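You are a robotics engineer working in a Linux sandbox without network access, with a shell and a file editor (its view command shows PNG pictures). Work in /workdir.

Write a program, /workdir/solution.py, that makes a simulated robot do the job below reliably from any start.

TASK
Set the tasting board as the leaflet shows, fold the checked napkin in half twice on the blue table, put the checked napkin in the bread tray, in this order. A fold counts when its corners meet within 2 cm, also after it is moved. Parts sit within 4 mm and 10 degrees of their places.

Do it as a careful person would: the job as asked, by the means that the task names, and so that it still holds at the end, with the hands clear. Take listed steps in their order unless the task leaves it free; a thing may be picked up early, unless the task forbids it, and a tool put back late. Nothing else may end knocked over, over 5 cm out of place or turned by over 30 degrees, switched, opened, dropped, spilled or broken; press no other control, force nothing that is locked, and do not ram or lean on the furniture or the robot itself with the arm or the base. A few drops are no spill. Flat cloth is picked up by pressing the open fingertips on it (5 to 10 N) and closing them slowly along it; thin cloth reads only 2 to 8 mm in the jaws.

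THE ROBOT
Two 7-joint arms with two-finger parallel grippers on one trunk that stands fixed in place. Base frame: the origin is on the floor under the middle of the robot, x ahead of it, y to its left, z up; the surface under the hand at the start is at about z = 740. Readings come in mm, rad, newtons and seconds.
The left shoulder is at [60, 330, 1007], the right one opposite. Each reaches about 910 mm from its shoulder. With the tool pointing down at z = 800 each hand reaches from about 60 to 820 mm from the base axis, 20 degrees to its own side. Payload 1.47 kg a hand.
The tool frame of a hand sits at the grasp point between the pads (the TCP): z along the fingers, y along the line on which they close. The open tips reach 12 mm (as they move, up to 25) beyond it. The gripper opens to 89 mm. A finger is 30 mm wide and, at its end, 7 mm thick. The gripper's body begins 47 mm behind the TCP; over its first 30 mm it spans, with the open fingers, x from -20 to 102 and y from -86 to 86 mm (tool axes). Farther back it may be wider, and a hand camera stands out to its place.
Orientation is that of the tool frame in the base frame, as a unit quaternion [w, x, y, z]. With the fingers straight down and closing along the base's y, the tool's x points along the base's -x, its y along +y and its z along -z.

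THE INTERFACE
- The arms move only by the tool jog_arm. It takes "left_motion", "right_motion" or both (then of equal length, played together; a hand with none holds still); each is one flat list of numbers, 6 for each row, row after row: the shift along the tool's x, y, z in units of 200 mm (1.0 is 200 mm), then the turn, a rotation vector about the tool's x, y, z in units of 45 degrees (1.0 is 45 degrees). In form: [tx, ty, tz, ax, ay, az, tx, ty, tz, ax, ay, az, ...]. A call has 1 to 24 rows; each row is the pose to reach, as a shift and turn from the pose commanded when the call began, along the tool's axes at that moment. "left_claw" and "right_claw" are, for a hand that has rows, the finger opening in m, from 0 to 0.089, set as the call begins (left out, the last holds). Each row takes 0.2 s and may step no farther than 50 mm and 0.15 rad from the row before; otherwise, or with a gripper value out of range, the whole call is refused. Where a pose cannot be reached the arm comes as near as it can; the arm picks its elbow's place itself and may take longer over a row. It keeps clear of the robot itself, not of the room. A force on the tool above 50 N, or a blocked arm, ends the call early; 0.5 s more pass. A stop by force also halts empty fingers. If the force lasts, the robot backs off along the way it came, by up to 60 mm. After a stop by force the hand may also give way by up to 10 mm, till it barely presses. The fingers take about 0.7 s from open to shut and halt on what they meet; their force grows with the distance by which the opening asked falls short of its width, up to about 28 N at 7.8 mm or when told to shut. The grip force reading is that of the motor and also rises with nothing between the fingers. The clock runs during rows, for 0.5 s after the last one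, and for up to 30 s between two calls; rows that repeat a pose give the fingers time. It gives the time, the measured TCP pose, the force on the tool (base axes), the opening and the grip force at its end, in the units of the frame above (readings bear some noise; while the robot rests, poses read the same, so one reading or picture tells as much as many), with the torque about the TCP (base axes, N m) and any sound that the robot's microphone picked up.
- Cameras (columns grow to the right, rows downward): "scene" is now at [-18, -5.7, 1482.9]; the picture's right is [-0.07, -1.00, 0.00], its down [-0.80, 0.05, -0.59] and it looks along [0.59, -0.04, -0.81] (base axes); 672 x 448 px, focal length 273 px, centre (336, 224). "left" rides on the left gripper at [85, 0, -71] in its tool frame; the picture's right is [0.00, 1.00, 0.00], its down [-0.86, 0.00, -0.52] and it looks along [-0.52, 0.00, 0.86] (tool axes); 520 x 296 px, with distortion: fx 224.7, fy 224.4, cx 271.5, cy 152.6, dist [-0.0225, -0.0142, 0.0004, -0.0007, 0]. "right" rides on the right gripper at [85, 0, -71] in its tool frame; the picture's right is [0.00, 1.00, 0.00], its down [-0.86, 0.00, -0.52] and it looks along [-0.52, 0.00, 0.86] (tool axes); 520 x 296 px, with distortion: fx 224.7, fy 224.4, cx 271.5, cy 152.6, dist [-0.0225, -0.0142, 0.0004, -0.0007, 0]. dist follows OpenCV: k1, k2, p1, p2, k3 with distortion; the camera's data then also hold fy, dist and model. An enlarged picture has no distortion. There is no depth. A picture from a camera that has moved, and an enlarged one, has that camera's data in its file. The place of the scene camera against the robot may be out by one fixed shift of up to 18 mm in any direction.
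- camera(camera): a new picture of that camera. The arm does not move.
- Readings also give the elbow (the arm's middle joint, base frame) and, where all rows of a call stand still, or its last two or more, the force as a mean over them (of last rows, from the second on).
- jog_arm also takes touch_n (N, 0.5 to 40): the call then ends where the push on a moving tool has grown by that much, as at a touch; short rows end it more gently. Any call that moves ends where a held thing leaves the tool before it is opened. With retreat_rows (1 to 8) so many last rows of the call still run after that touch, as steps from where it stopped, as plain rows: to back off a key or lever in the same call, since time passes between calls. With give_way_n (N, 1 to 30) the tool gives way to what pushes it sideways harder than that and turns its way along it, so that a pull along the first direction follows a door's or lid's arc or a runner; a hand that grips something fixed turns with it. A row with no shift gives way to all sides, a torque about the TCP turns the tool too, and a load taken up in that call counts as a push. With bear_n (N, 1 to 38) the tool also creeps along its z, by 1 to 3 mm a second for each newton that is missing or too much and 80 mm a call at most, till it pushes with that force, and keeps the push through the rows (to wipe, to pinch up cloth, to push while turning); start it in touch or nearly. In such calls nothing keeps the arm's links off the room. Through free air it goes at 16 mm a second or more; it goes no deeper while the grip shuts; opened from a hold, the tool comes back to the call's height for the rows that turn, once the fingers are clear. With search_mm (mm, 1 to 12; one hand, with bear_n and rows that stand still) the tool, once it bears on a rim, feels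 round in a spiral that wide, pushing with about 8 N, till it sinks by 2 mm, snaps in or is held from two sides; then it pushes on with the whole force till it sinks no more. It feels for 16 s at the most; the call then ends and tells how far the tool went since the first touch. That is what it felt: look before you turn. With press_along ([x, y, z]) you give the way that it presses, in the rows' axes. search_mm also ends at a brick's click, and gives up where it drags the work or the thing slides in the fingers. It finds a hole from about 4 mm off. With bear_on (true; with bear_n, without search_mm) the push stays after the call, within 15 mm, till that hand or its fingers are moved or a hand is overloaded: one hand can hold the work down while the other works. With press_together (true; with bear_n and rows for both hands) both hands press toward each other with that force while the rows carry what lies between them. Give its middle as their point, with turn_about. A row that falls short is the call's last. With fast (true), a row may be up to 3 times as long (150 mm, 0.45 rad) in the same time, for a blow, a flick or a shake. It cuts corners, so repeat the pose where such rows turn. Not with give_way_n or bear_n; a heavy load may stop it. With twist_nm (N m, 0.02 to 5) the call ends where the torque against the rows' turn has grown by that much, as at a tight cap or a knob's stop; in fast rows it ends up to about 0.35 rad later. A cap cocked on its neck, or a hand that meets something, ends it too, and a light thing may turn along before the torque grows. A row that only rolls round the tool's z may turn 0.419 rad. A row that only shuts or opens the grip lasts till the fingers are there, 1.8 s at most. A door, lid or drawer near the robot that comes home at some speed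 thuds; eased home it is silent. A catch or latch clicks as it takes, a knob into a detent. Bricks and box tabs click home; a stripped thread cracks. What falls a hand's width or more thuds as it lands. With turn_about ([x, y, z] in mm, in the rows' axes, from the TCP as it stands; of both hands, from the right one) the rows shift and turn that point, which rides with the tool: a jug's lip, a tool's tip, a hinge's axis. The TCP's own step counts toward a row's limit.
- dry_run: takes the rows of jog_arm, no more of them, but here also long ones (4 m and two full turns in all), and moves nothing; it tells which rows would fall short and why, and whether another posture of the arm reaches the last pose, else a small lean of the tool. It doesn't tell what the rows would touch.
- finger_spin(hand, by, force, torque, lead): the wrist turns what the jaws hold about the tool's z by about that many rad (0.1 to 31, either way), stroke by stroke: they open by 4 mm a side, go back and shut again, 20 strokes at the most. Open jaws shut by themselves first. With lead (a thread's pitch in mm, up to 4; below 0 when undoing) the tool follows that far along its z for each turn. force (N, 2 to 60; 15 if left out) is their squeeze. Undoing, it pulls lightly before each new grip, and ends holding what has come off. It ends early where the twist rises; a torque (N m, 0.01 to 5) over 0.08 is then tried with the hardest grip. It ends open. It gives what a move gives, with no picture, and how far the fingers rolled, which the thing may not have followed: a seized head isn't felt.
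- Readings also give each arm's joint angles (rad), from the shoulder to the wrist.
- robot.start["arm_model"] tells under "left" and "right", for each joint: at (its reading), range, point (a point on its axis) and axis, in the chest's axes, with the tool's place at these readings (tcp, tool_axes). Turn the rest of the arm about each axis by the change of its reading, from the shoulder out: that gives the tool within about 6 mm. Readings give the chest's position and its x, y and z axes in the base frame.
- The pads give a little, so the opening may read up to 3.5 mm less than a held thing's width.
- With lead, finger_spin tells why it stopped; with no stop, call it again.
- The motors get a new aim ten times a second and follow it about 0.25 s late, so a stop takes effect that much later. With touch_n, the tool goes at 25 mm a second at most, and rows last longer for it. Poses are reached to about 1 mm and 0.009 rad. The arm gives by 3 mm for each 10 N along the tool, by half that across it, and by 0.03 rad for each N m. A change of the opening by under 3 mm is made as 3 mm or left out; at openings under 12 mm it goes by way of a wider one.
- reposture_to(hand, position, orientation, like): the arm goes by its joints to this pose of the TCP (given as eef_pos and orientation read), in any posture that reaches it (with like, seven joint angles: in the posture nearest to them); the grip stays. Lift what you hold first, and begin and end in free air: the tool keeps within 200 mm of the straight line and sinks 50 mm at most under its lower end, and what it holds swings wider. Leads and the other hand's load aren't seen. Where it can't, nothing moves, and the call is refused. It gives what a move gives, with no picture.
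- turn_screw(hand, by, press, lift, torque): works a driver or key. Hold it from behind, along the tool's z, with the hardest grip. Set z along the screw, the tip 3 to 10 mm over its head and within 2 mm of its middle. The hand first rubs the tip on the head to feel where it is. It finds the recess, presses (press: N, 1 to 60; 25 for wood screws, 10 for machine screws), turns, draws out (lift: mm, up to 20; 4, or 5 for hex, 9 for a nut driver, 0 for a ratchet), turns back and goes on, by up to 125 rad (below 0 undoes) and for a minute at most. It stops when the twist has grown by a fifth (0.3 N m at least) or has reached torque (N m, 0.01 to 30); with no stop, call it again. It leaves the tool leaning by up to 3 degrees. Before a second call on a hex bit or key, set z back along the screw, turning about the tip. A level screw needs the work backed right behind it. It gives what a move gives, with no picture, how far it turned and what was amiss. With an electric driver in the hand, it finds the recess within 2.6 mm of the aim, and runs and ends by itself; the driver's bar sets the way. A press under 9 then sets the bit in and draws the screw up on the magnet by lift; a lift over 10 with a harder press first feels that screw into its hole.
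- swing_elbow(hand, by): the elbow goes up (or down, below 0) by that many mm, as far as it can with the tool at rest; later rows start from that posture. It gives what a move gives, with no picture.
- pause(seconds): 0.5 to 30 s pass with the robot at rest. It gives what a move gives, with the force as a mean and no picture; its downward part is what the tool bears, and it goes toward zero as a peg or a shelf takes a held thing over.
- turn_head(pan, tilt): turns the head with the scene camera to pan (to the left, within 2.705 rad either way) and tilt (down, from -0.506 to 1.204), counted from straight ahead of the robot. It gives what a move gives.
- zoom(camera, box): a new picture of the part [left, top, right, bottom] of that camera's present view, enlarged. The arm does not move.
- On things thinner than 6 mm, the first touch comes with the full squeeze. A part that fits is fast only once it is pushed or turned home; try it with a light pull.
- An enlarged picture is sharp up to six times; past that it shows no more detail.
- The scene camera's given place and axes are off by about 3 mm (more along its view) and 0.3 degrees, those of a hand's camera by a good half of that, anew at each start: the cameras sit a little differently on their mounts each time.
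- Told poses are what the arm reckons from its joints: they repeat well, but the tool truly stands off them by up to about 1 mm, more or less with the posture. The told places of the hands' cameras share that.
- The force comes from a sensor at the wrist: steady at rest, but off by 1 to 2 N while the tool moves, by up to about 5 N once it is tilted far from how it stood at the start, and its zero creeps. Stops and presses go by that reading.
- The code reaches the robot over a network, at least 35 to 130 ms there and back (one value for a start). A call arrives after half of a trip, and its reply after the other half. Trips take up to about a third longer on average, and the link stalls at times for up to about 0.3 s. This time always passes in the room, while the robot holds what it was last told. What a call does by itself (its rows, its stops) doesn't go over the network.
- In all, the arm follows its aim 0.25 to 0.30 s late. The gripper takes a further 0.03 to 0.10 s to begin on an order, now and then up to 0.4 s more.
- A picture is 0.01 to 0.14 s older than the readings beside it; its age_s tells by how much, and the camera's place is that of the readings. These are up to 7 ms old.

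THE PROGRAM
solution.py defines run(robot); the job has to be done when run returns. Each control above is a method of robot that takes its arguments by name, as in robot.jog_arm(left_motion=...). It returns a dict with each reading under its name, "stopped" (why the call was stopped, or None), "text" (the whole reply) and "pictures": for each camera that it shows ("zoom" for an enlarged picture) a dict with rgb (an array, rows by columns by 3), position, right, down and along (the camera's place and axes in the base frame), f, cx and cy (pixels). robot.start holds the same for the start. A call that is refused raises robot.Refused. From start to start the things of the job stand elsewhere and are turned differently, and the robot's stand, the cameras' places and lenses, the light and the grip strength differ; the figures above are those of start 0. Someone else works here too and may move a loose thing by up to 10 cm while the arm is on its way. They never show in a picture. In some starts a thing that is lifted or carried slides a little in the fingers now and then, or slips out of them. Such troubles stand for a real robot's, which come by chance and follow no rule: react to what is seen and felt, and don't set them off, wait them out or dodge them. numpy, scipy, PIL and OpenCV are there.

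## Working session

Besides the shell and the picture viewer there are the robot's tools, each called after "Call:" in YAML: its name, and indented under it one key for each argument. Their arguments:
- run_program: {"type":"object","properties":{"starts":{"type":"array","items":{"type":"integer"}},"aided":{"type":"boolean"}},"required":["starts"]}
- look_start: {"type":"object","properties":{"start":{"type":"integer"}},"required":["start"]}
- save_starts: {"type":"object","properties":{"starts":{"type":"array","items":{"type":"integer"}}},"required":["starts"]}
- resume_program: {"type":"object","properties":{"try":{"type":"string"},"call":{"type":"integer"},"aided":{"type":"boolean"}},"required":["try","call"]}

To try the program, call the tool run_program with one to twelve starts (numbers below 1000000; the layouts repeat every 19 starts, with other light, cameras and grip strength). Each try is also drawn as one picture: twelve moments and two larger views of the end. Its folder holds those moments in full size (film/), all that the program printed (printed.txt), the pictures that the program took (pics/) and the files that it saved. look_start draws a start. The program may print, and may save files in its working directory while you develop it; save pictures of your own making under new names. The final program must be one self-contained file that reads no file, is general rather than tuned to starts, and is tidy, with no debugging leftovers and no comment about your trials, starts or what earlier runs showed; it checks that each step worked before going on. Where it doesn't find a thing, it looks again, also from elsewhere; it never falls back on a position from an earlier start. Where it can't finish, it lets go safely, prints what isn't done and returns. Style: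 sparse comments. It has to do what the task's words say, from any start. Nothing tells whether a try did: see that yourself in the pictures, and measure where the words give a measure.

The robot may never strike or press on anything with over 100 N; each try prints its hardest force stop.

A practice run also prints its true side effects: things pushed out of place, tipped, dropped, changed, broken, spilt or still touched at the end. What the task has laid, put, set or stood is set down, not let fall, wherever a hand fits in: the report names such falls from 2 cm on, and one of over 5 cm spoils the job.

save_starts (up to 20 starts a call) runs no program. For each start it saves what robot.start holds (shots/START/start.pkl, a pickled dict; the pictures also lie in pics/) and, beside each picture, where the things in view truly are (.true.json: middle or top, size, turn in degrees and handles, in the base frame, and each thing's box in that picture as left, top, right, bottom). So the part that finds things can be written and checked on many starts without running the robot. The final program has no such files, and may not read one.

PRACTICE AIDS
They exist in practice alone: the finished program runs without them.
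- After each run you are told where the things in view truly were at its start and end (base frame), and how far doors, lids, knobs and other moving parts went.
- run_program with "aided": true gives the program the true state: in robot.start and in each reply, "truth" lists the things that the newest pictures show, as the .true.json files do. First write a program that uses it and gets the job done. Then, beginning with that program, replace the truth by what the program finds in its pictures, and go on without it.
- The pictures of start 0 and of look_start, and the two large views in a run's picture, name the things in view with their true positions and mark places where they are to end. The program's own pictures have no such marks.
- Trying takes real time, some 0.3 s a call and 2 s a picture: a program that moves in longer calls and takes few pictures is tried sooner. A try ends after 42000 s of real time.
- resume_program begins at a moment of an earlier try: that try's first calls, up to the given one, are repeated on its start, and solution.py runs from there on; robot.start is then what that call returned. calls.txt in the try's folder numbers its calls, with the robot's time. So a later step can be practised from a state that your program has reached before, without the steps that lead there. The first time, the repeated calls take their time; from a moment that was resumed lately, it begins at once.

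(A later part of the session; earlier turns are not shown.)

```bash
cd /workdir && cat src/core.py src/main.py
```

```text
"""Set the tasting board, fold the napkin in half twice and put it in the bread tray.

Lengths are in mm and angles in rad, in the base frame.
"""
import contextlib
import itertools
import math

import cv2
import numpy as np
from scipy import ndimage, sparse
from scipy.sparse.csgraph import dijkstra
from scipy.spatial.transform import Rotation

PI = math.pi
X, Y, UP = np.eye(3)
HANDS = L, R = "left", "right"
TABLE = 740.0
SHOULDERS = {"left": np.array([60.0, 330.0, 1007.0]), "right": np.array([60.0, -330.0, 1007.0])}
ELBOW_OUT = [-0.25, -0.55, -0.6, 2.48, -0.33, 1.15]


class Failed(Exception):
    """A step that could not be done."""


# ---------------------------------------------------------------- geometry

def unit(v):
    v = np.array(v, float)
    return v / np.linalg.norm(v)


def heading(angle):
    return np.array([math.cos(angle), math.sin(angle), 0.0])


def bearing(v):
    return math.atan2(v[1], v[0])


def at_height(p, z):
    return np.array([p[0], p[1], z], float)


def apart(p, q):
    return np.linalg.norm(np.asarray(p)[..., :2] - np.asarray(q)[..., :2], axis=-1)


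def wrap(angle, near=0.0, period=2 * PI):
    return near + (angle - near + period / 2) % period - period / 2


def pose(p, yaw, lean=(0.0, 0.0)):
    """Tool pose: place, turn about the vertical and the way in which the fingertips swing.

    At yaw 0 the jaws close along y and the hand's camera is on the robot's side.
    """
    return np.array([p[0], p[1], p[2], yaw, lean[0], lean[1]], float)


def shifted(P, offset):
    return P + np.r_[offset, np.zeros(6 - len(offset))]


def axes(P):
    tilt = Rotation.from_rotvec([P[5], -P[4], 0.0])
    return (tilt * Rotation.from_rotvec([0.0, 0.0, P[3]])).as_matrix() @ np.diag([-1.0, 1.0, -1.0])


def tip_reach(opening):
    """How far the fingertips stand beyond the TCP."""
    return float(np.interp(opening, [0, 10, 20, 30, 40, 50, 60, 70, 89],
                           [24.6, 25.2, 25.3, 25.0, 24.3, 23.2, 21.4, 19.0, 12.5]))


def middle_yaw(p):
    """The yaw in the middle of the right wrist's range at p."""
    return PI + 0.2 + bearing(p[:3] - SHOULDERS["right"])


def wrist_yaw(yaw, p):
    return wrap(yaw, middle_yaw(p))


def within_reach(hand, p, yaw, below=0.0, lean=np.zeros(3)):
    """The pose with the point `below` the TCP at p, leaning farther outward as the reach demands."""
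    out = unit(at_height(p - SHOULDERS[hand], 0))
    for more in span(0, 0.4, 0.005):
        P, outward = pose(p, yaw, lean + more * out), lean @ out + more
        down = axes(P)[:, 2]
        wrist = p - (below + 247) * down - 76 * (out * math.cos(outward) + UP * math.sin(outward))
        if np.linalg.norm(wrist - SHOULDERS[hand]) < 632:
            break
    return shifted(P, -below * down)


def fingertips_at(p, yaw, opening, lean=(0.0, 0.0)):
    """The pose that puts the lowest edge of the fingertips at p."""
    P = pose(p, yaw, lean)
    tool = axes(P)
    corner = -13 * np.sign(tool[2, 0]) if abs(tool[2, 0]) > 0.03 else 0.0
    return shifted(P, -tool @ [corner, 0, tip_reach(opening)])


# ---------------------------------------------------------------- pictures

class View:
    """A picture with its camera's place, corrected by `shift`."""

    def __init__(self, picture, shift=0.0, camera=None):
        self.camera = camera
        self.rgb = np.asarray(picture["rgb"], np.float32)
        self.eye = np.array(picture["position"], float) + shift
        self.axes = np.array([picture[k] for k in ("right", "down", "along")], float)
        self.focus = np.array([picture["f"], picture.get("fy") or picture["f"]], float)
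        self.centre = np.array([picture["cx"], picture["cy"]], float)
        self.dist = picture.get("dist")

    def project(self, points):
        d = (np.asarray(points, float) - self.eye) @ self.axes.T
        x, y = np.moveaxis(d[..., :2] / np.maximum(d[..., 2:], 1e-3), -1, 0)
        if self.dist is not None:
            k1, k2, p1, p2, k3 = self.dist
            r2 = np.minimum(x * x + y * y, 2.5)
            k = 1 + r2 * (k1 + r2 * (k2 + r2 * k3))
            x, y = (x * k + 2 * p1 * x * y + p2 * (r2 + 2 * x * x),
                    y * k + p1 * (r2 + 2 * y * y) + 2 * p2 * x * y)
        return np.stack([x, y], -1) * self.focus + self.centre

    def at_height(self, p, z):
        """The point at height z that is seen in the same direction as p."""
        return self.eye + (p - self.eye) * (z - self.eye[2]) / (p[..., 2:] - self.eye[2])

    def sees(self, points, margin=1.0):
        uv = self.project(points)
        return np.all((uv >= margin) & (uv <= np.array(self.rgb.shape[1::-1]) - margin), -1)

    def sample(self, points, image=None):
        """What the picture shows at a two-dimensional array of points; zero outside it."""
        uv = np.clip(self.project(points) - 0.5, -9, 9999).astype(np.float32)
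        return cv2.remap(self.rgb if image is None else image, uv[..., 0], uv[..., 1], cv2.INTER_LINEAR)


def grid(origin, u, us, v, vs):
    """Points origin + u * us[i] + v * vs[j], indexed [i, j]."""
    return origin + np.asarray(us)[:, None, None] * u + np.asarray(vs)[None, :, None] * v


def span(low, high, step=1.0):
    return np.arange(low, high + step / 2, step)


def peak(values):
    """Fractional index of the largest value."""
    i = int(np.argmax(values))
    if 0 < i < len(values) - 1:
        a, b, c = values[i - 1:i + 2]
        if a - 2 * b + c < 0:
            return i + 0.5 * (a - c) / (a - 2 * b + c)
    return float(i)


def robust_solve(A, b, scale):
    """Least squares that discounts rows which are off by more than `scale`."""
    w = np.ones(len(b))
    for s in scale * np.array([8, 4, 2, 1, 1, 1]):
        x = np.linalg.lstsq(A * w[:, None], b * w, rcond=None)[0]
        w = 1 / (1 + ((A @ x - b) / s) ** 2)
    return x, np.abs(A @ x - b) < scale


def channels(rgb):
    return np.moveaxis(rgb + 3, -1, 0)


def fingertip_shift(view, tcp, tool, opening):
    """Error of a hand camera's told place, in tool axes, from the outline of the open pads."""
    half, tip = opening / 2, tip_reach(opening)
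    marks = []
    for s in (-1, 1):
        marks += [([x, s * half, tip], [0, -s, 0]) for x in span(-10, 10, 2)]
        marks += [([-15, s * half, tip - z], [-1, 0, 0]) for z in span(6, 26, 2)]
        marks += [([14.1, s * (half + y), tip - 0.9], [0.7, 0, 0.7]) for y in span(2.5, 5.5, 0.5)]
    points = tcp + np.array([m[0] for m in marks]) @ tool.T
    outward = np.array([m[1] for m in marks], float)
    light = np.log(view.rgb.max(2) + 8)
    shift = np.zeros(3)
    for reach in (7.0, 2.0):
        steps = span(-reach, reach, 0.1)
        base = points - tool @ shift
        lines = base[:, None] + steps[None, :, None] * (outward @ tool.T)[:, None]
        rise = ndimage.gaussian_filter1d(view.sample(lines, light), 4, axis=1, order=1)
        found = np.array([peak(r) for r in rise]) * 0.1 - reach
        along = np.array([[1, 0, 0] if n[1] else [0, 1, 0] if n[2] else [0, 0, 1] for n in outward])
        normals = np.cross(along, (base - view.eye) @ tool)
        normals /= np.linalg.norm(normals, axis=1, keepdims=True)
        change, good = robust_solve(normals, -found * (normals * outward).sum(1), 0.25)
        shift += change
    return shift, good.mean()


def colour_gain(rgb):
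    """Channel gains that take out a camera's colour cast, with the blue table as the reference."""
    pixels = np.asarray(rgb, np.float32).reshape(-1, 3)
    blue = pixels[(pixels[:, 2] > 1.35 * pixels[:, 0] + 5) & (pixels[:, 2] > pixels[:, 1] + 5)]
    if len(blue) < 500:
        return np.ones(3, np.float32)
    return np.array([40, 52, 72], np.float32) / np.maximum(np.median(blue, 0), 5)


# ---------------------------------------------------------------- the robot

class Arms:
    """Moves the hands by poses in the base frame and takes calibrated pictures."""

    def __init__(self, robot):
        self.robot = robot
        self.last = robot.start
        self.yaw = {h: PI + s * self.last[h + "_joint angles"][6] for h, s in zip(HANDS, (1, -1))}
        self.lens = {c: self.last["pictures"][c] for c in HANDS + ("scene",)}
        self.gain = {c: colour_gain(p["rgb"]) for c, p in self.lens.items()}
        self.shift = {c: np.zeros(3) for c in self.lens}
        self.asked = {h: self.width(h) for h in HANDS}
        self.mount, self.sightings = {}, []
        for h in HANDS:
            view, tool = View(self.lens[h]), self.tool(h)
            self.mount[h] = ((view.eye - self.tcp(h)) @ tool, view.axes @ tool)

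    def tcp(self, hand):
        return np.array(self.last[hand + "_eef_pos"], float)

    def tool(self, hand):
        w, x, y, z = self.last[hand + "_orientation"]
        return Rotation.from_quat([x, y, z, w]).as_matrix()

    def width(self, hand):
        return self.last[hand + "_width"]

    def holds(self, hand):
        return self.width(hand) > self.asked[hand] + (3 if self.asked[hand] else 1)

    def force(self, hand):
        return np.array(self.last[hand + "_wrist_force"], float)

    def torque(self, hand):
        return np.array(self.last[hand + "_ft_torque"], float) * 1000

    def pose(self, hand):
        tool = self.tool(hand)
        down = tool[:, 2]
        lean = down[:2] * math.acos(np.clip(-down[2], -1, 1)) / max(math.hypot(*down[:2]), 1e-9)
        upright = Rotation.from_rotvec([-lean[1], lean[0], 0]).apply(-tool[:, 0])
        self.yaw[hand] = wrap(bearing(upright), self.yaw[hand])
        return pose(self.tcp(hand), self.yaw[hand], lean)

    def rows(self, hand, path):
        tcp, tool = self.tcp(hand), self.tool(hand)
        rows = [np.r_[(P[:3] - tcp) @ tool / 200, Rotation.from_matrix(tool.T @ axes(P)).as_rotvec() / (PI / 4)]
                for P in path]
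        return [float(v) for v in np.ravel(rows)]

    def play(self, paths, claws=None, retries=2, **options):
        """Runs equally long paths, a pose for each row. Returns why they were stopped, or None."""
        call = dict(options)
        for h, path in paths.items():
            call[h + "_motion"] = self.rows(h, path[:24])
            if claws and h in claws:
                call[h + "_claw"], self.asked[h] = claws[h] / 1000, claws[h]
        self.last = self.robot.jog_arm(**call)
        off = np.array([[(np.linalg.norm(self.tcp(h) - P[:3]), 50 * np.linalg.norm(self.tool(h) - axes(P)))
                         for P in path[:24]] for h, path in paths.items()]).max(0)
        reached = off[-1].max() < 12
        done = len(off) if reached else np.argmin(off.sum(1))
        for h, path in paths.items():
            self.yaw[h] = path[min(done, len(off) - 1)][3]
        if self.last["stopped"]:
            if not options:
                raise Failed(f"an arm was stopped: {self.last['stopped']}")
            return self.last["stopped"]
        if not (reached or options or retries):
            raise Failed("an arm does not reach its goal")
        rest = {h: path[24 if options else done:] for h, path in paths.items()}
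        return self.play(rest, claws, retries - (not reached), **options) if all(rest.values()) else None

    def follow(self, routes, claws=None, step=40.0, rest=0, **options):
        """Takes the hands together through their waypoints, then waits for `rest` rows."""
        now = {h: self.pose(h) for h in routes}
        paths = {h: [] for h in routes}
        for goals in zip(*routes.values()):
            change = {h: g - now[h] for h, g in zip(routes, goals)}
            count = max(math.ceil(max(np.linalg.norm(c[:3]) / step, (abs(c[3]) + np.linalg.norm(c[4:])) / 0.13, 1))
                        for c in change.values())
            for h, c in change.items():
                paths[h] += [now[h] + c * i / count for i in range(1, count + 1)]
                now[h] = now[h] + c
        return self.play({h: p + p[-1:] * rest for h, p in paths.items()}, claws, **options)

    def move(self, goals, claws=None, **options):
        return self.follow({h: [g] for h, g in goals.items()}, claws, **options)

    def shift_by(self, hands, offset, claws=None, **options):
        return self.move({h: shifted(self.pose(h), offset) for h in hands}, claws, **options)

    def grip(self, claws, rest=3):
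        self.shift_by(claws, [0, 0, 0], claws, rest=rest)

    def touch_down(self, goals):
        """Lowers the hands, one after the other, till the fingertips touch."""
        self.move({h: shifted(P, 11 * UP) for h, P in goals.items()})
        for h, P in goals.items():
            if not self.move({h: shifted(P, -10 * UP)}, touch_n=2.5):
                raise Failed("no surface under the fingertips")

    def park(self, hands=HANDS, yaws=None):
        """Takes the hands up and to the sides, out of the scene camera's way."""
        routes = {}
        for h in hands:
            now = self.pose(h)
            aside = pose([260, 600 if h == L else -600, 960], (yaws or {}).get(h, PI))
            routes[h] = [pose(at_height(now, max(now[2], 900)), now[3]), aside]
        with contextlib.suppress(Failed):
            self.follow(routes)
        for h, (_, aside) in routes.items():
            if abs(self.last[h + "_joint angles"][0] - ELBOW_OUT[0]) > 0.3 or apart(self.tcp(h), aside) > 12:
                roll = (aside[3] - PI) * (1 if h == L else -1) - 0.64
                with contextlib.suppress(self.robot.Refused):
                    self.last = self.robot.reposture_to(
                        hand=h, position=aside[:3].tolist(), like=ELBOW_OUT + [float(roll)],
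                        orientation=np.roll(Rotation.from_matrix(axes(aside)).as_quat(), 1).tolist())
            if apart(self.tcp(h), aside) > 12:
                raise Failed(f"the {h} arm does not get out of the way")
            self.yaw[h] = aside[3]

    def look(self, camera, around=None, radius=0.0, tiles=1):
        """A picture; if `around` is given, enlarged to what lies within `radius` of those points."""
        guess = View(self.lens[camera], self.shift[camera])
        if camera in HANDS:
            place, turn = self.mount[camera]
            guess.eye = self.tcp(camera) + self.tool(camera) @ (place + self.shift[camera])
            guess.axes = turn @ self.tool(camera).T
        if around is None:
            picture = self.robot.camera(camera=camera)["pictures"][camera]
        else:
            square = np.reshape(around, (-1, 1, 3)) + radius * np.array([X + Y, X - Y, Y - X, -X - Y])
            size = np.array(guess.rgb.shape[1::-1])
            uv = np.clip(guess.project(square).reshape(-1, 2), 0, size)
            share = np.clip((np.ptp(uv, axis=0) / size).max(), 1 / 6, 1) / tiles
            grain = math.gcd(*size) if tiles > 1 else size[0]
            tile = np.round(size * math.ceil(share * grain) / grain)
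            first = np.clip((uv.min(0) + uv.max(0) - tile * tiles) // 2, 0, size - tile * tiles)
            boxes = [[np.r_[first + tile * [i, j], first + tile * [i + 1, j + 1]].astype(int).tolist()
                      for i in range(tiles)] for j in range(tiles)]
            parts = [[self.robot.zoom(camera=camera, box=b)["pictures"]["zoom"] for b in row] for row in boxes]
            picture = dict(parts[0][0], rgb=np.vstack([np.hstack([p["rgb"] for p in row]) for row in parts]))
        shift = self.tool(camera) @ self.shift[camera] if camera in HANDS else self.shift[camera]
        view = View(picture, shift, camera)
        view.rgb *= self.gain[camera]
        return view

    def find(self, finder, hand, y, view=None):
        """What `finder` makes of the scene camera's picture or, failing that, of the hand's from over the table at y."""
        with contextlib.suppress(Failed):
            return finder(view or self.look("scene"))
        self.move({hand: pose([500, y + 150, 1130], 1.5 * PI)}, {hand: 89}, rest=2)
        try:
            return finder(self.look(hand))
        finally:
            self.park([hand])

    def calibrate_hand(self, hand):
        """Ties a hand's camera to its fingertips; the jaws are open and over the table."""
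        tips = self.tcp(hand) + np.array([[0, s * 45, 0] for s in (-1, 1)]) @ self.tool(hand).T
        self.shift[hand] = np.zeros(3)
        shift, share = fingertip_shift(self.look(hand, tips, 22), self.tcp(hand), self.tool(hand), self.width(hand))
        if share > 0.4 and np.linalg.norm(shift) < 12:
            self.shift[hand] = shift

    def calibrate_scene(self, view, seen, true):
        """Corrects the scene camera's place by all the points that a hand's camera has measured too."""
        if view.camera != "scene":
            return
        self.sightings += [(np.eye(3) - np.outer(*[unit(s - view.eye)] * 2), t) for s, t in zip(seen, true)]
        A = np.vstack([across for across, _ in self.sightings] + [0.03 * np.eye(3)])
        b = np.concatenate([across @ (p - view.eye) for across, p in self.sightings] + [np.zeros(3)])
        self.shift["scene"] = view.eye + robust_solve(A, b, 1.5)[0] - self.lens["scene"]["position"]


# ---------------------------------------------------------------- the job

def run(robot):
    arms = Arms(robot)
    to_do = ["set the tasting board", "fold the napkin", "put the napkin in the tray"]
    try:
        arms.calibrate_hand(R)
        arms.park([L])
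        set_board(arms)
        to_do.pop(0)
        angle = fold_napkin(arms)
        to_do.pop(0)
        put_in_tray(arms, angle)
    except (Failed, robot.Refused) as problem:
        print(f"Stopped: {problem}. Not done: {', '.join(to_do)}.")
        with contextlib.suppress(Failed, robot.Refused):
            make_safe(arms)
            arms.park()
```

```bash
cd /workdir && cat src/board.py
```

```text
# ---------------------------------------------------------------- setting the board

CLEAR = 915.0


def low_route(survey, start, goal, obstacles, wary=2.5, own=70):
    """Points for the foot of a carried thing: low, and over bare table if it can be, so that a slip does no harm.

    An obstacle is a middle, the distance to keep from it and the height of its top.
    What the survey shows within `own` of the start is the thing itself.
    """
    cells, bare = survey.points[::5, ::5], survey.bare[::5, ::5]
    raised = (survey.board.distance(cells) < 35) | (bare < 26) & (apart(cells, start) >= own)
    height = np.where(raised, BOARD_TOP, TABLE)
    for centre, radius, top in obstacles:
        near = apart(cells, centre) < min(radius, apart(centre, start) - 8, apart(centre, goal) - 8)
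        height[near] = np.maximum(height[near], top)
    cost = 1 + wary * np.clip(1 - bare / 45, 0, 1) + np.maximum(height - BOARD_TOP, 0) / 8 + survey.leaflet[::5, ::5]
    index = np.arange(cost.size).reshape(cost.shape)
    links = [(index[1:-1, 1:-1].ravel(), np.roll(index, (i, j), (0, 1))[1:-1, 1:-1].ravel(), math.hypot(i, j))
             for i, j in itertools.product((-1, 0, 1), repeat=2) if i or j]
    a, b, w = (np.concatenate(v) for v in zip(*[(a, b, d * cost.ravel()[b]) for a, b, d in links]))
    cells = cells.reshape(-1, 3)
    first, last = (np.argmin(np.linalg.norm((cells - p)[:, :2], axis=1)) for p in (start, goal))
    before = dijkstra(sparse.csr_matrix((w, (a, b)), (cost.size,) * 2), indices=first, return_predecessors=True)[1]
    chain = [last]
    while before[chain[0]] >= 0:
        chain.insert(0, before[chain[0]])
    route = np.vstack([start, start, cells[chain[1:-1]], goal, goal])
    route[1:-1] = ndimage.uniform_filter1d(route, 3, axis=0)[1:-1]
    route[:, 2] = ndimage.maximum_filter1d(height.ravel()[[first, first, *chain[1:-1], last, last]], 5) + 14
    return route


def carry_along(arms, route, yaw, below, turn_at=0):
    """Takes the point `below` the TCP along the route, turning to `yaw` at one of its points."""
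    before = arms.pose(R)[3]
    poses = [within_reach(R, p, before, below) for p in route[:turn_at + 1]]
    arms.follow({R: poses + [within_reach(R, p, yaw, below) for p in route[turn_at:]]}, step=15)


def settle(arms, goal, below=0.0):
    """Goes to a pose, and on till the readings put the point `below` the TCP in its place."""
    arms.move({R: goal}, rest=1)
    for _ in range(3):
        error = goal[:3] - arms.tcp(R) + below * (axes(goal) - arms.tool(R))[:, 2]
        if np.linalg.norm(error) < 0.25:
            break
        arms.shift_by([R], error, rest=1)


def rise(arms):
    arms.move({R: within_reach(R, at_height(arms.tcp(R), max(CLEAR, arms.tcp(R)[2])), arms.pose(R)[3])})


def travel(arms, p, yaw, opening):
    rise(arms)
    arms.move({R: within_reach(R, at_height(p, CLEAR), yaw)}, {R: opening})


def camera_room(survey, p, yaw):
    """How far the hand's camera keeps from the leaflet, and the wrist from its stop; negative if they do not."""
    housing = [p - 105 * heading(yaw) + s * heading(yaw + PI / 2) for s in (-35, 35)]
    return min(15 - survey.value(survey.leaflet, housing).max() / 2, 100 * (2.75 - abs(wrap(yaw - middle_yaw(p)))))


def board_yaw(survey, p):
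    """The yaw at which the jaws close across the board at p."""
    yaws = [wrist_yaw(survey.board.angle + a, p) for a in (0, PI)]
    return max(yaws, key=lambda yaw: camera_room(survey, p, yaw) + math.cos(yaw) - 0.7 * math.sin(yaw))


def refit_board(arms, view, board, wells, slots):
    """The board by the part of the hand's picture that lies above the fingers; None if it is not there."""
    view.rgb = view.rgb[:int(view.project(arms.tcp(R) + arms.tool(R) @ [15, 0, 25])[1])]
    board, count = board.fitted(view, (8, 3, 2), wells, slots)
    return board if count >= 20 else None


def press_down(arms, goal, depth, below):
    """Lowers what is held from `goal` till it bears. Returns the depth still missing and where it bears."""
    settle(arms, goal, below)
    force, torque = arms.force(R), arms.torque(R)
    arms.shift_by([R], (depth + 8) * axes(goal)[:, 2], touch_n=2.5, step=4)
    arms.shift_by([R], [0, 0, 0], rest=4, bear_n=4)
    force, torque = arms.force(R) - force, arms.torque(R) - torque
    contact = (np.cross(UP, torque) - below * at_height(force, 0)) / max(force[2], 1)
    return depth - (goal[2] - arms.tcp(R)[2]), contact


def back_up(arms, z):
    arms.move({R: shifted(arms.pose(R), (z - arms.tcp(R)[2]) * UP)}, step=6)


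def glass_yaw(survey, glass, wanted):
    """The yaw nearest to `wanted` at which the open fingers and the camera have room at this glass."""
    others = [(g, 28) for g in survey.glasses if apart(g, glass) > 30] + [(p, 4) for p in survey.rack]

    def room(yaw):
        gaps = [math.hypot(max(abs((p - glass) @ heading(yaw)) - 15, 0),
                           max(abs((p - glass) @ heading(yaw + PI / 2)) - 50, 0)) - r for p, r in others]
        return min(gaps + [camera_room(survey, glass, yaw), 8])

    return max((wrist_yaw(wanted + a, glass) for a in span(-PI, PI, PI / 18)),
               key=lambda yaw: room(yaw) - 0.5 * abs(yaw - wanted))


def pick_glass(arms, rim, yaw, levels):
    """Grips a glass that stands on one of these levels from above. Returns its rim's middle."""
    travel(arms, rim, yaw, 72)
    for _ in range(3):
        arms.move({R: within_reach(R, rim + 50 * UP, yaw)}, rest=1)
        view = arms.look(R, rim, 50)
        rims = [r for z in levels for r in find_rims(view, at_height(rim, z + RIM_HEIGHT), 20)]
        rim = fit_rim(view, max(rims, key=lambda r: r[0])[1], 5, 7) if rims else None
        if rim is None:
            break
        if apart(rim, arms.tcp(R)) < 5:
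            arms.move({R: within_reach(R, rim + 30 * UP, yaw)})
            if arms.move({R: within_reach(R, rim - 5 * UP, yaw)}, touch_n=4):
                break
            arms.grip({R: 42})
            if 46 < arms.width(R) < 57:
                return rim
            arms.grip({R: 72})
            break
    raise Failed("the glass is not where it was")


def rim_in_hand(arms, view, expected):
    """The middle of the held glass's rim in tool axes."""
    for slid in (0, 8, 16):
        rim = fit_rim(view, arms.tcp(R) + arms.tool(R) @ (expected + slid * UP), 7, 0)
        if rim is not None and arms.width(R) > 46:
            return (rim - arms.tcp(R)) @ arms.tool(R)
    raise Failed("the glass is not in the hand")


def seat_glass(arms, goal, below):
    """Lowers the held glass into the well under it, moving away from wherever it bears on the rim."""
    for allowed in (2, 2, 2, 3, 3, 5, 5):
        missing, contact = press_down(arms, goal, BOARD_TOP + 4 - SEAT, below)
        if missing < allowed:
            return
        back_up(arms, goal[2])
        goal = shifted(goal, -unit(contact) * (1.5 if missing < 8 else 2.5))
    raise Failed("the glass does not go into its well")


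def release_glass(arms, well):
    """Lets go of the glass in its well and looks at it; if it leans, moves its foot under it."""
    seated, upright = arms.pose(R), at_height(well, SEAT + RIM_HEIGHT)
    for allowed in (4.5, 4.5, 6, 12):
        arms.grip({R: 66})
        arms.move({R: shifted(seated, 62 * UP)}, {R: 76}, rest=1)
        rim = fit_rim(arms.look(R, upright, 45), upright, 10, 5)
        off = np.inf if rim is None else np.linalg.norm(rim - upright)
        if off < allowed:
            return
        if off > 18 or arms.move({R: seated}, touch_n=4):
            break
        arms.grip({R: 42})
        seated = shifted(seated, 2.5 * unit(at_height(rim - upright, 0)))
        arms.move({R: seated}, rest=1)
    raise Failed("the glass does not stand in its well")


def place_glass(arms, survey, filled):
    """Stands one more glass in a well. Returns the number of that well."""
    board = survey.board
    empty = [k for k in range(4) if k not in filled]
    survey.search(arms, lambda: survey.loose_glasses(filled))
    loose = survey.loose_glasses(filled)
    glass, k = min(itertools.product(loose, empty), key=lambda pair: apart(pair[0], board.wells[pair[1]]))
    yaw = board_yaw(survey, board.wells[k])
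    levels = [TABLE] if board.distance(glass) > 10 else [SEAT, BOARD_TOP]
    rim = pick_glass(arms, glass, glass_yaw(survey, glass, yaw), levels)
    gripped = (rim - arms.tcp(R)) @ arms.tool(R)
    first_seen = rim_in_hand(arms, arms.look(R), gripped)
    others = [g for g in loose if g is not glass] + [board.wells[j] for j in filled]
    obstacles = [(g, 80, SEAT + 90) for g in others] + [(p, 44, RACK_SEAT + CARD_HEIGHT) for p in survey.rack]
    route = low_route(survey, rim, board.wells[k], obstacles)
    edge = max(1, int(np.argmax([board.distance(p) < 60 for p in route])))
    held, way_back = gripped, route[:0]
    try:
        for leg in (route[:edge], route[edge:]):
            room = [min([apart(p, g) for g in others] + [80]) for p in leg]
            carry_along(arms, leg, yaw, held[2] + RIM_HEIGHT, int(np.argmax(room)))
            way_back = np.vstack([leg[::-1], way_back])
            arms.shift_by([R], [0, 0, 0])
            view = arms.look(R)
            slid = rim_in_hand(arms, view, first_seen) - first_seen
            held = gripped + slid * (np.linalg.norm(slid) > 4)
            seen = refit_board(arms, view, board, empty, range(4))
            board = seen or board
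        if not seen:
            raise Failed("the board is not where it was")
        below = held[2] + RIM_HEIGHT
        goal = within_reach(R, board.wells[k] + 4 * UP + held[0] * heading(yaw), wrap(board.angle, yaw, PI), below)
        seat_glass(arms, goal, below)
    except Failed:
        if len(way_back) and arms.width(R) > 46:
            carry_along(arms, way_back, arms.pose(R)[3], held[2] + RIM_HEIGHT)
        raise
    release_glass(arms, board.wells[k])
    return k


def hand_room(survey, route, yaw):
    """How far the hand's body keeps from the glasses and the leaflet while the fingertips are on the table."""
    offsets = np.reshape(survey.board.wells, (-1, 1, 3)) - route
    gaps = np.hypot(np.maximum(np.abs(offsets @ heading(yaw) + 41) - 61, 0),
                    np.maximum(np.abs(offsets @ heading(yaw + PI / 2)) - 55, 0))
    return min(gaps.min() - 28, *(camera_room(survey, p, yaw) + 5 for p in route))


def roomy_yaw(survey, route, wanted=PI, turns=sorted(span(-PI, PI, PI / 12), key=abs)):
    """The yaw `wanted`, turned by the first of `turns` that gives the hand room along the route."""
    return max((wrist_yaw(wanted + turn, route[0]) for turn in turns),
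               key=lambda yaw: min(hand_room(survey, np.array(route), yaw), 15))


def clear_spot(survey, colour):
    """A place on the bare table with room for a leaning hand to its left and right."""
    cells, bare = survey.points[::5, ::5], survey.bare[::5, ::5]
    bare = np.where(apart(cells, survey.cards[colour][0]) < 60, np.maximum(bare, 30), bare)
    room = np.minimum(2 * bare, 80)
    for p in [top for c, (top, _) in survey.cards.items() if c != colour] + survey.board.wells + survey.board.slots:
        offset = p - cells
        room = np.minimum(room, np.hypot(offset[..., 0], offset[..., 1] - offset[..., 1].clip(-150, 230)) - 10)
    return cells.reshape(-1, 3)[np.argmax(room - apart(cells, [480, -300]) / 8)]


def look_at_card(arms, survey, near, colour):
    """The middle of a fallen card as seen from above and, if it lies flat and free, its exact pose."""
    for _ in range(3):
        yaw = roomy_yaw(survey, [near])
        travel(arms, near, yaw, 54)
        arms.move({R: within_reach(R, at_height(near + 40 * heading(yaw), 880), yaw)}, rest=1)
        view = arms.look(R, at_height(near, TABLE), 70)
        face = card_face(view, near, colour)
        if face is None:
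            break
        if apart(face.mean(0), near) < 25:
            return face.mean(0), fit_flat_card(view, face, colour)
        near = face.mean(0)
    raise Failed(f"the {colour} card is not where it was")


def drag_card(arms, survey, route):
    """Draws a fallen card into the open under the shut fingertips."""
    middle, yaw = route[0], roomy_yaw(survey, route)
    travel(arms, middle, yaw, 0)
    arms.move({R: within_reach(R, at_height(middle, SEAT + 95), yaw, 25)})
    if not arms.move({R: within_reach(R, at_height(middle, TABLE - 5), yaw, 25)}, touch_n=2.5) or arms.tcp(R)[2] > 815:
        raise Failed("the fallen card is out of reach")
    arms.shift_by([R], [0, 0, 0], rest=4, bear_n=4)
    for leg in np.array_split(route, math.ceil(len(route) / 10)):
        z = arms.tcp(R)[2] + 25 * arms.tool(R)[2, 2]
        arms.follow({R: [within_reach(R, at_height(p, z), yaw, 25) for p in leg]}, step=6, bear_n=4)


def grip_edges(arms, goal, width):
    """Takes a flat card by two edges, so far apart, with the fingertips on the table."""
    arms.move({R: shifted(goal, 50 * UP)}, {R: width + 10})
    arms.touch_down({R: goal})
    arms.shift_by([R], [0, 0, 0], rest=3, bear_n=2)
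    arms.shift_by([R], 1.0 * UP)
    arms.grip({R: width - 8})
    if not arms.holds(R):
        raise Failed("the card is not in the hand")


def move_flat_card(arms, survey, route, flat, yaw):
    """Carries a flat card along the route and turns its top as far to the left as the hand has room for."""
    middle, angle = flat
    width = CARD_WIDTH if abs(math.cos(yaw - angle)) > 0.5 else CARD_HEIGHT
    travel(arms, middle, yaw, width + 10)
    grip_edges(arms, fingertips_at(at_height(middle, TABLE), yaw, width + 10), width)
    z, turned = arms.tcp(R)[2], roomy_yaw(survey, route[-1:], yaw + PI / 2 - angle)
    turn = [pose(at_height(route[-1], z + lift), a) for lift, a in ((32, yaw), (32, turned), (12, turned))]
    arms.follow({R: [pose(at_height(p, z + 12), yaw) for p in route] + turn}, step=15)
    arms.shift_by([R], -14 * UP, touch_n=2.5)
    arms.grip({R: width + 10})


def lay_card_ready(arms, survey, colour):
    """Brings a fallen card to a clear spot, flat and with its top to the left. Returns its pose."""
    near, spot = survey.cards[colour][0], clear_spot(survey, colour)
    for _ in range(6):
        middle, flat = look_at_card(arms, survey, near, colour)
        if flat and apart(middle, spot) < 15 and abs(wrap(flat[1] - PI / 2)) < 0.15:
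            return flat
        route = low_route(survey, middle, spot, [(well, 90, SEAT + 90) for well in survey.board.wells], wary=30)
        yaw = flat and roomy_yaw(survey, route, flat[1], (0, PI, PI / 2, -PI / 2))
        if flat and hand_room(survey, route, yaw) > 12:
            move_flat_card(arms, survey, route, flat, yaw)
        else:
            drag_card(arms, survey, route)
        near = spot
    raise Failed(f"the {colour} card cannot be laid flat")


def stand_card(arms, middle, angle):
    """Takes a flat card with a leaning hand and tips it upright. Returns its top edge and direction."""
    up = heading(angle)
    goal = fingertips_at(at_height(middle, TABLE), angle, 54, -up[:2])
    travel(arms, middle, angle, 54)
    arms.move({R: shifted(goal, 130 * UP)})
    grip_edges(arms, goal, CARD_WIDTH)
    now, held = arms.pose(R), (middle - 1.5 * UP - arms.tcp(R)) @ arms.tool(R)
    turning = [shifted(now, np.r_[0, 0, 0, 0, a * up[:2]]) for a in np.linspace(0, PI / 2, 14)]
    arms.follow({R: [pose(middle + 35 * UP - axes(P) @ held, P[3], P[4:]) for P in turning]}, step=15, rest=2)
    arms.shift_by([R], -20 * UP, touch_n=2, step=3)
    arms.shift_by([R], [0, 0, 0], rest=4, bear_n=2)
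    arms.grip({R: 56})
    arms.shift_by([R], 70 * UP, step=15)
    return at_height(middle, TABLE + CARD_HEIGHT), angle - PI / 2


def find_standing_card(arms, top, angle, colour, yaw):
    """Centres the hand over a card. Returns its top edge and direction, or None if it does not stand there."""
    travel(arms, top, yaw, 22)
    for height in (870, 845, 845, 845):
        arms.move({R: within_reach(R, at_height(top, height), wrap(angle, yaw, PI))}, rest=1)
        view = arms.look(R, top, 40)
        face, found = card_face(view, top, colour), fit_card(view, top, angle, colour)
        if not found or face is not None and len(face) > 1100:
            return None
        if height < 870 and apart(found[0], top) < 1.5 and abs(found[1] - angle) < 0.03:
            return found
        top, angle = found
    return None


def pick_card(arms, survey, colour, turn):
    """Grips a card by its faces, standing it up first if it has fallen. Returns the middle of its top edge.

    A card in the rack is taken with the hand turned by `turn` against it, so that its front stays in front.
    """
    top, angle = survey.cards[colour]
    in_rack = abs(wrap(angle, -PI / 2, PI) + PI / 2) < 0.4
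    yaw = wrist_yaw(wrap(angle, -PI / 2, PI) + turn, top) if in_rack else wrap(angle, middle_yaw(top), PI)
    found = find_standing_card(arms, top, angle, colour, yaw)
    if not found:
        top, angle = stand_card(arms, *lay_card_ready(arms, survey, colour))
        found = find_standing_card(arms, top, angle, colour, wrap(angle, middle_yaw(top), PI))
    if found:
        top, yaw = found[0], wrap(found[1], arms.pose(R)[3], PI)
        settle(arms, within_reach(R, top + 36 * UP, yaw))
        if not arms.move({R: within_reach(R, top + 8 * UP, yaw)}, touch_n=4):
            arms.grip({R: 0})
            if 1.2 < arms.width(R) < 5:
                return top
        arms.grip({R: 22})
    raise Failed(f"the {colour} card is not where it was")


def slot_in(arms, goal, depth, below):
    """Lowers the held card into the slot under it, feeling for the slot if it bears on the rim."""
    along, across = heading(goal[3]), heading(goal[3] + PI / 2)
    for u, v in [*itertools.product((0, 1.3, -1.3), (0, 0.9, -0.9)), (0, 2.2), (0, -2.2)]:
        if press_down(arms, shifted(goal, u * along + v * across), depth, below)[0] < 5:
            return
        back_up(arms, goal[2])
    raise Failed("the card does not go into its slot")


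def insert_card(arms, board, k, yaw, below):
    """Stands the held card on the wood beside its slot, looks, and moves it over into the slot."""
    arms.move({R: within_reach(R, board.slots[k] + 7 * board.front + 14 * UP, yaw, below)}, rest=1)
    board = refit_board(arms, arms.look(R), board, [], range(k, 4)) or board
    beside = within_reach(R, board.slots[k] + 7 * board.front + 12 * UP, wrap(board.angle, yaw, PI), below)
    slid = press_down(arms, beside, 12, below)[0]
    if abs(slid) > 2:
        arms.grip({R: 12})
        arms.grip({R: 0})
    below += slid
    foot, outward = at_height(arms.tcp(R) + below * arms.tool(R)[:, 2], BOARD_TOP), -heading(arms.pose(R)[3])
    try:
        shift, turn = card_to_slot(arms.look(R, foot + 22 * outward, 22), foot, outward, board, k)
        goal = shifted(arms.pose(R), np.r_[shift + 3.5 * UP, turn])
    finally:
        back_up(arms, arms.tcp(R)[2] + 3.5)
    slot_in(arms, goal, BOARD_TOP + 2.5 - SEAT, below)
    return board


def look_at_slot(arms, board, k):
    """The top edge of the card in the k-th slot, or None, and whether it is home; the hand is over that slot."""
    top = at_height(board.slots[k], SEAT + CARD_HEIGHT)
    arms.move({R: within_reach(R, top + 48 * UP, arms.pose(R)[3])})
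    arms.grip({R: 22}, rest=1)
    found = fit_card(arms.look(R, top, 35), top, board.angle, list(CARDS)[k])
    return found, bool(found) and abs((found[0] - top) @ board.along) < 5 and apart(found[0], top) < 10


def place_card(arms, survey, k, again):
    """Stands the k-th card in the k-th slot, with the face that was to the front still to the front."""
    board, colour = survey.board, list(CARDS)[k]
    yaw = board_yaw(survey, board.slots[k])
    if again:
        travel(arms, board.slots[k], yaw, 22)
        found, home = look_at_slot(arms, board, k)
        if home:
            return
        if found and apart(found[0], board.slots[k]) < 15:
            survey.cards[colour] = found
    survey.search(arms, lambda: colour in survey.cards)
    top = pick_card(arms, survey, colour, yaw - board.angle)
    home, below = arms.pose(R), arms.tcp(R)[2] - top[2] + CARD_HEIGHT
    obstacles = [(well, 56, SEAT + 90) for well in board.wells]
    obstacles += [(p + u * heading(a), 32, SEAT + CARD_HEIGHT) for u in (-20, 0, 20) for p, a in
                  [(s, board.angle) for s in board.slots[:k]] + [survey.cards[c] for c in list(CARDS)[k + 1:] if c in survey.cards]]
    route = low_route(survey, top, board.slots[k] + 7 * board.front, obstacles, own=0)
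    arms.shift_by([R], 18 * UP, step=6)
    room = [min([apart(p, o[0]) for o in obstacles] + [50]) for p in route]
    carry_along(arms, route, yaw, below, int(np.argmax(room)))
    try:
        board = insert_card(arms, board, k, yaw, below)
    except Failed:
        if arms.width(R) > 1.2:
            carry_along(arms, route[::-1], home[3], below, len(route) - 1 - int(np.argmax(room)))
            slot_in(arms, shifted(home, 17 * UP), 17, below)
            arms.grip({R: 22})
        raise
    lean = 0.06 * board.front  # keeps the opening finger off the glass
    arms.move({R: shifted(arms.pose(R), np.r_[52 * lean, 0, -lean[:2]])}, {R: 13}, rest=3)
    if not look_at_slot(arms, board, k)[1]:
        raise Failed(f"the {colour} card does not stand in its slot")


def attempt(arms, step, tries=4):
    """Runs a step, and again after a failure; the step is told how often it has failed."""
    for failures in range(tries):
        try:
            return step(failures)
        except (Failed, arms.robot.Refused) as problem:
            make_safe(arms)
            if failures == tries - 1:
                raise Failed(str(problem))
            print(f"{problem}; trying again")


def make_safe(arms):
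    """Sets down whatever the hands hold, and raises them."""
    for h in HANDS:
        if arms.holds(h):
            if arms.move({h: shifted(arms.pose(h), (TABLE + 15 - arms.tcp(h)[2]) * UP)}, touch_n=3):
                arms.grip({h: min(arms.width(h) + 14, 89)})
        elif not arms.asked[h]:
            arms.grip({h: 24})
        arms.shift_by([h], max(CLEAR - arms.tcp(h)[2], 0) * UP, give_way_n=25)


def set_board(arms):
    def survey():
        nonlocal board
        seen = Survey(arms, board)
        board = seen.board
        return seen

    def calibrate(_):
        seen = survey()
        near = board.centre - 70 * X
        travel(arms, near, wrist_yaw(1.5 * PI, near), 89)
        arms.shift_by([R], [0, 0, 0], rest=3)
        close, count = board.fitted(arms.look(R), (25, 12, 5, 2))
        if count < 60:
            raise Failed("the board is not where it was")
        arms.calibrate_scene(seen.view, board.wells + board.slots, close.wells + close.slots)

    board, filled = None, []
    attempt(arms, calibrate)
    for _ in range(4):
        filled.append(attempt(arms, lambda _: place_glass(arms, survey(), filled)))
    for k in range(4):
        attempt(arms, lambda failures: place_card(arms, survey(), k, failures), 5)
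```

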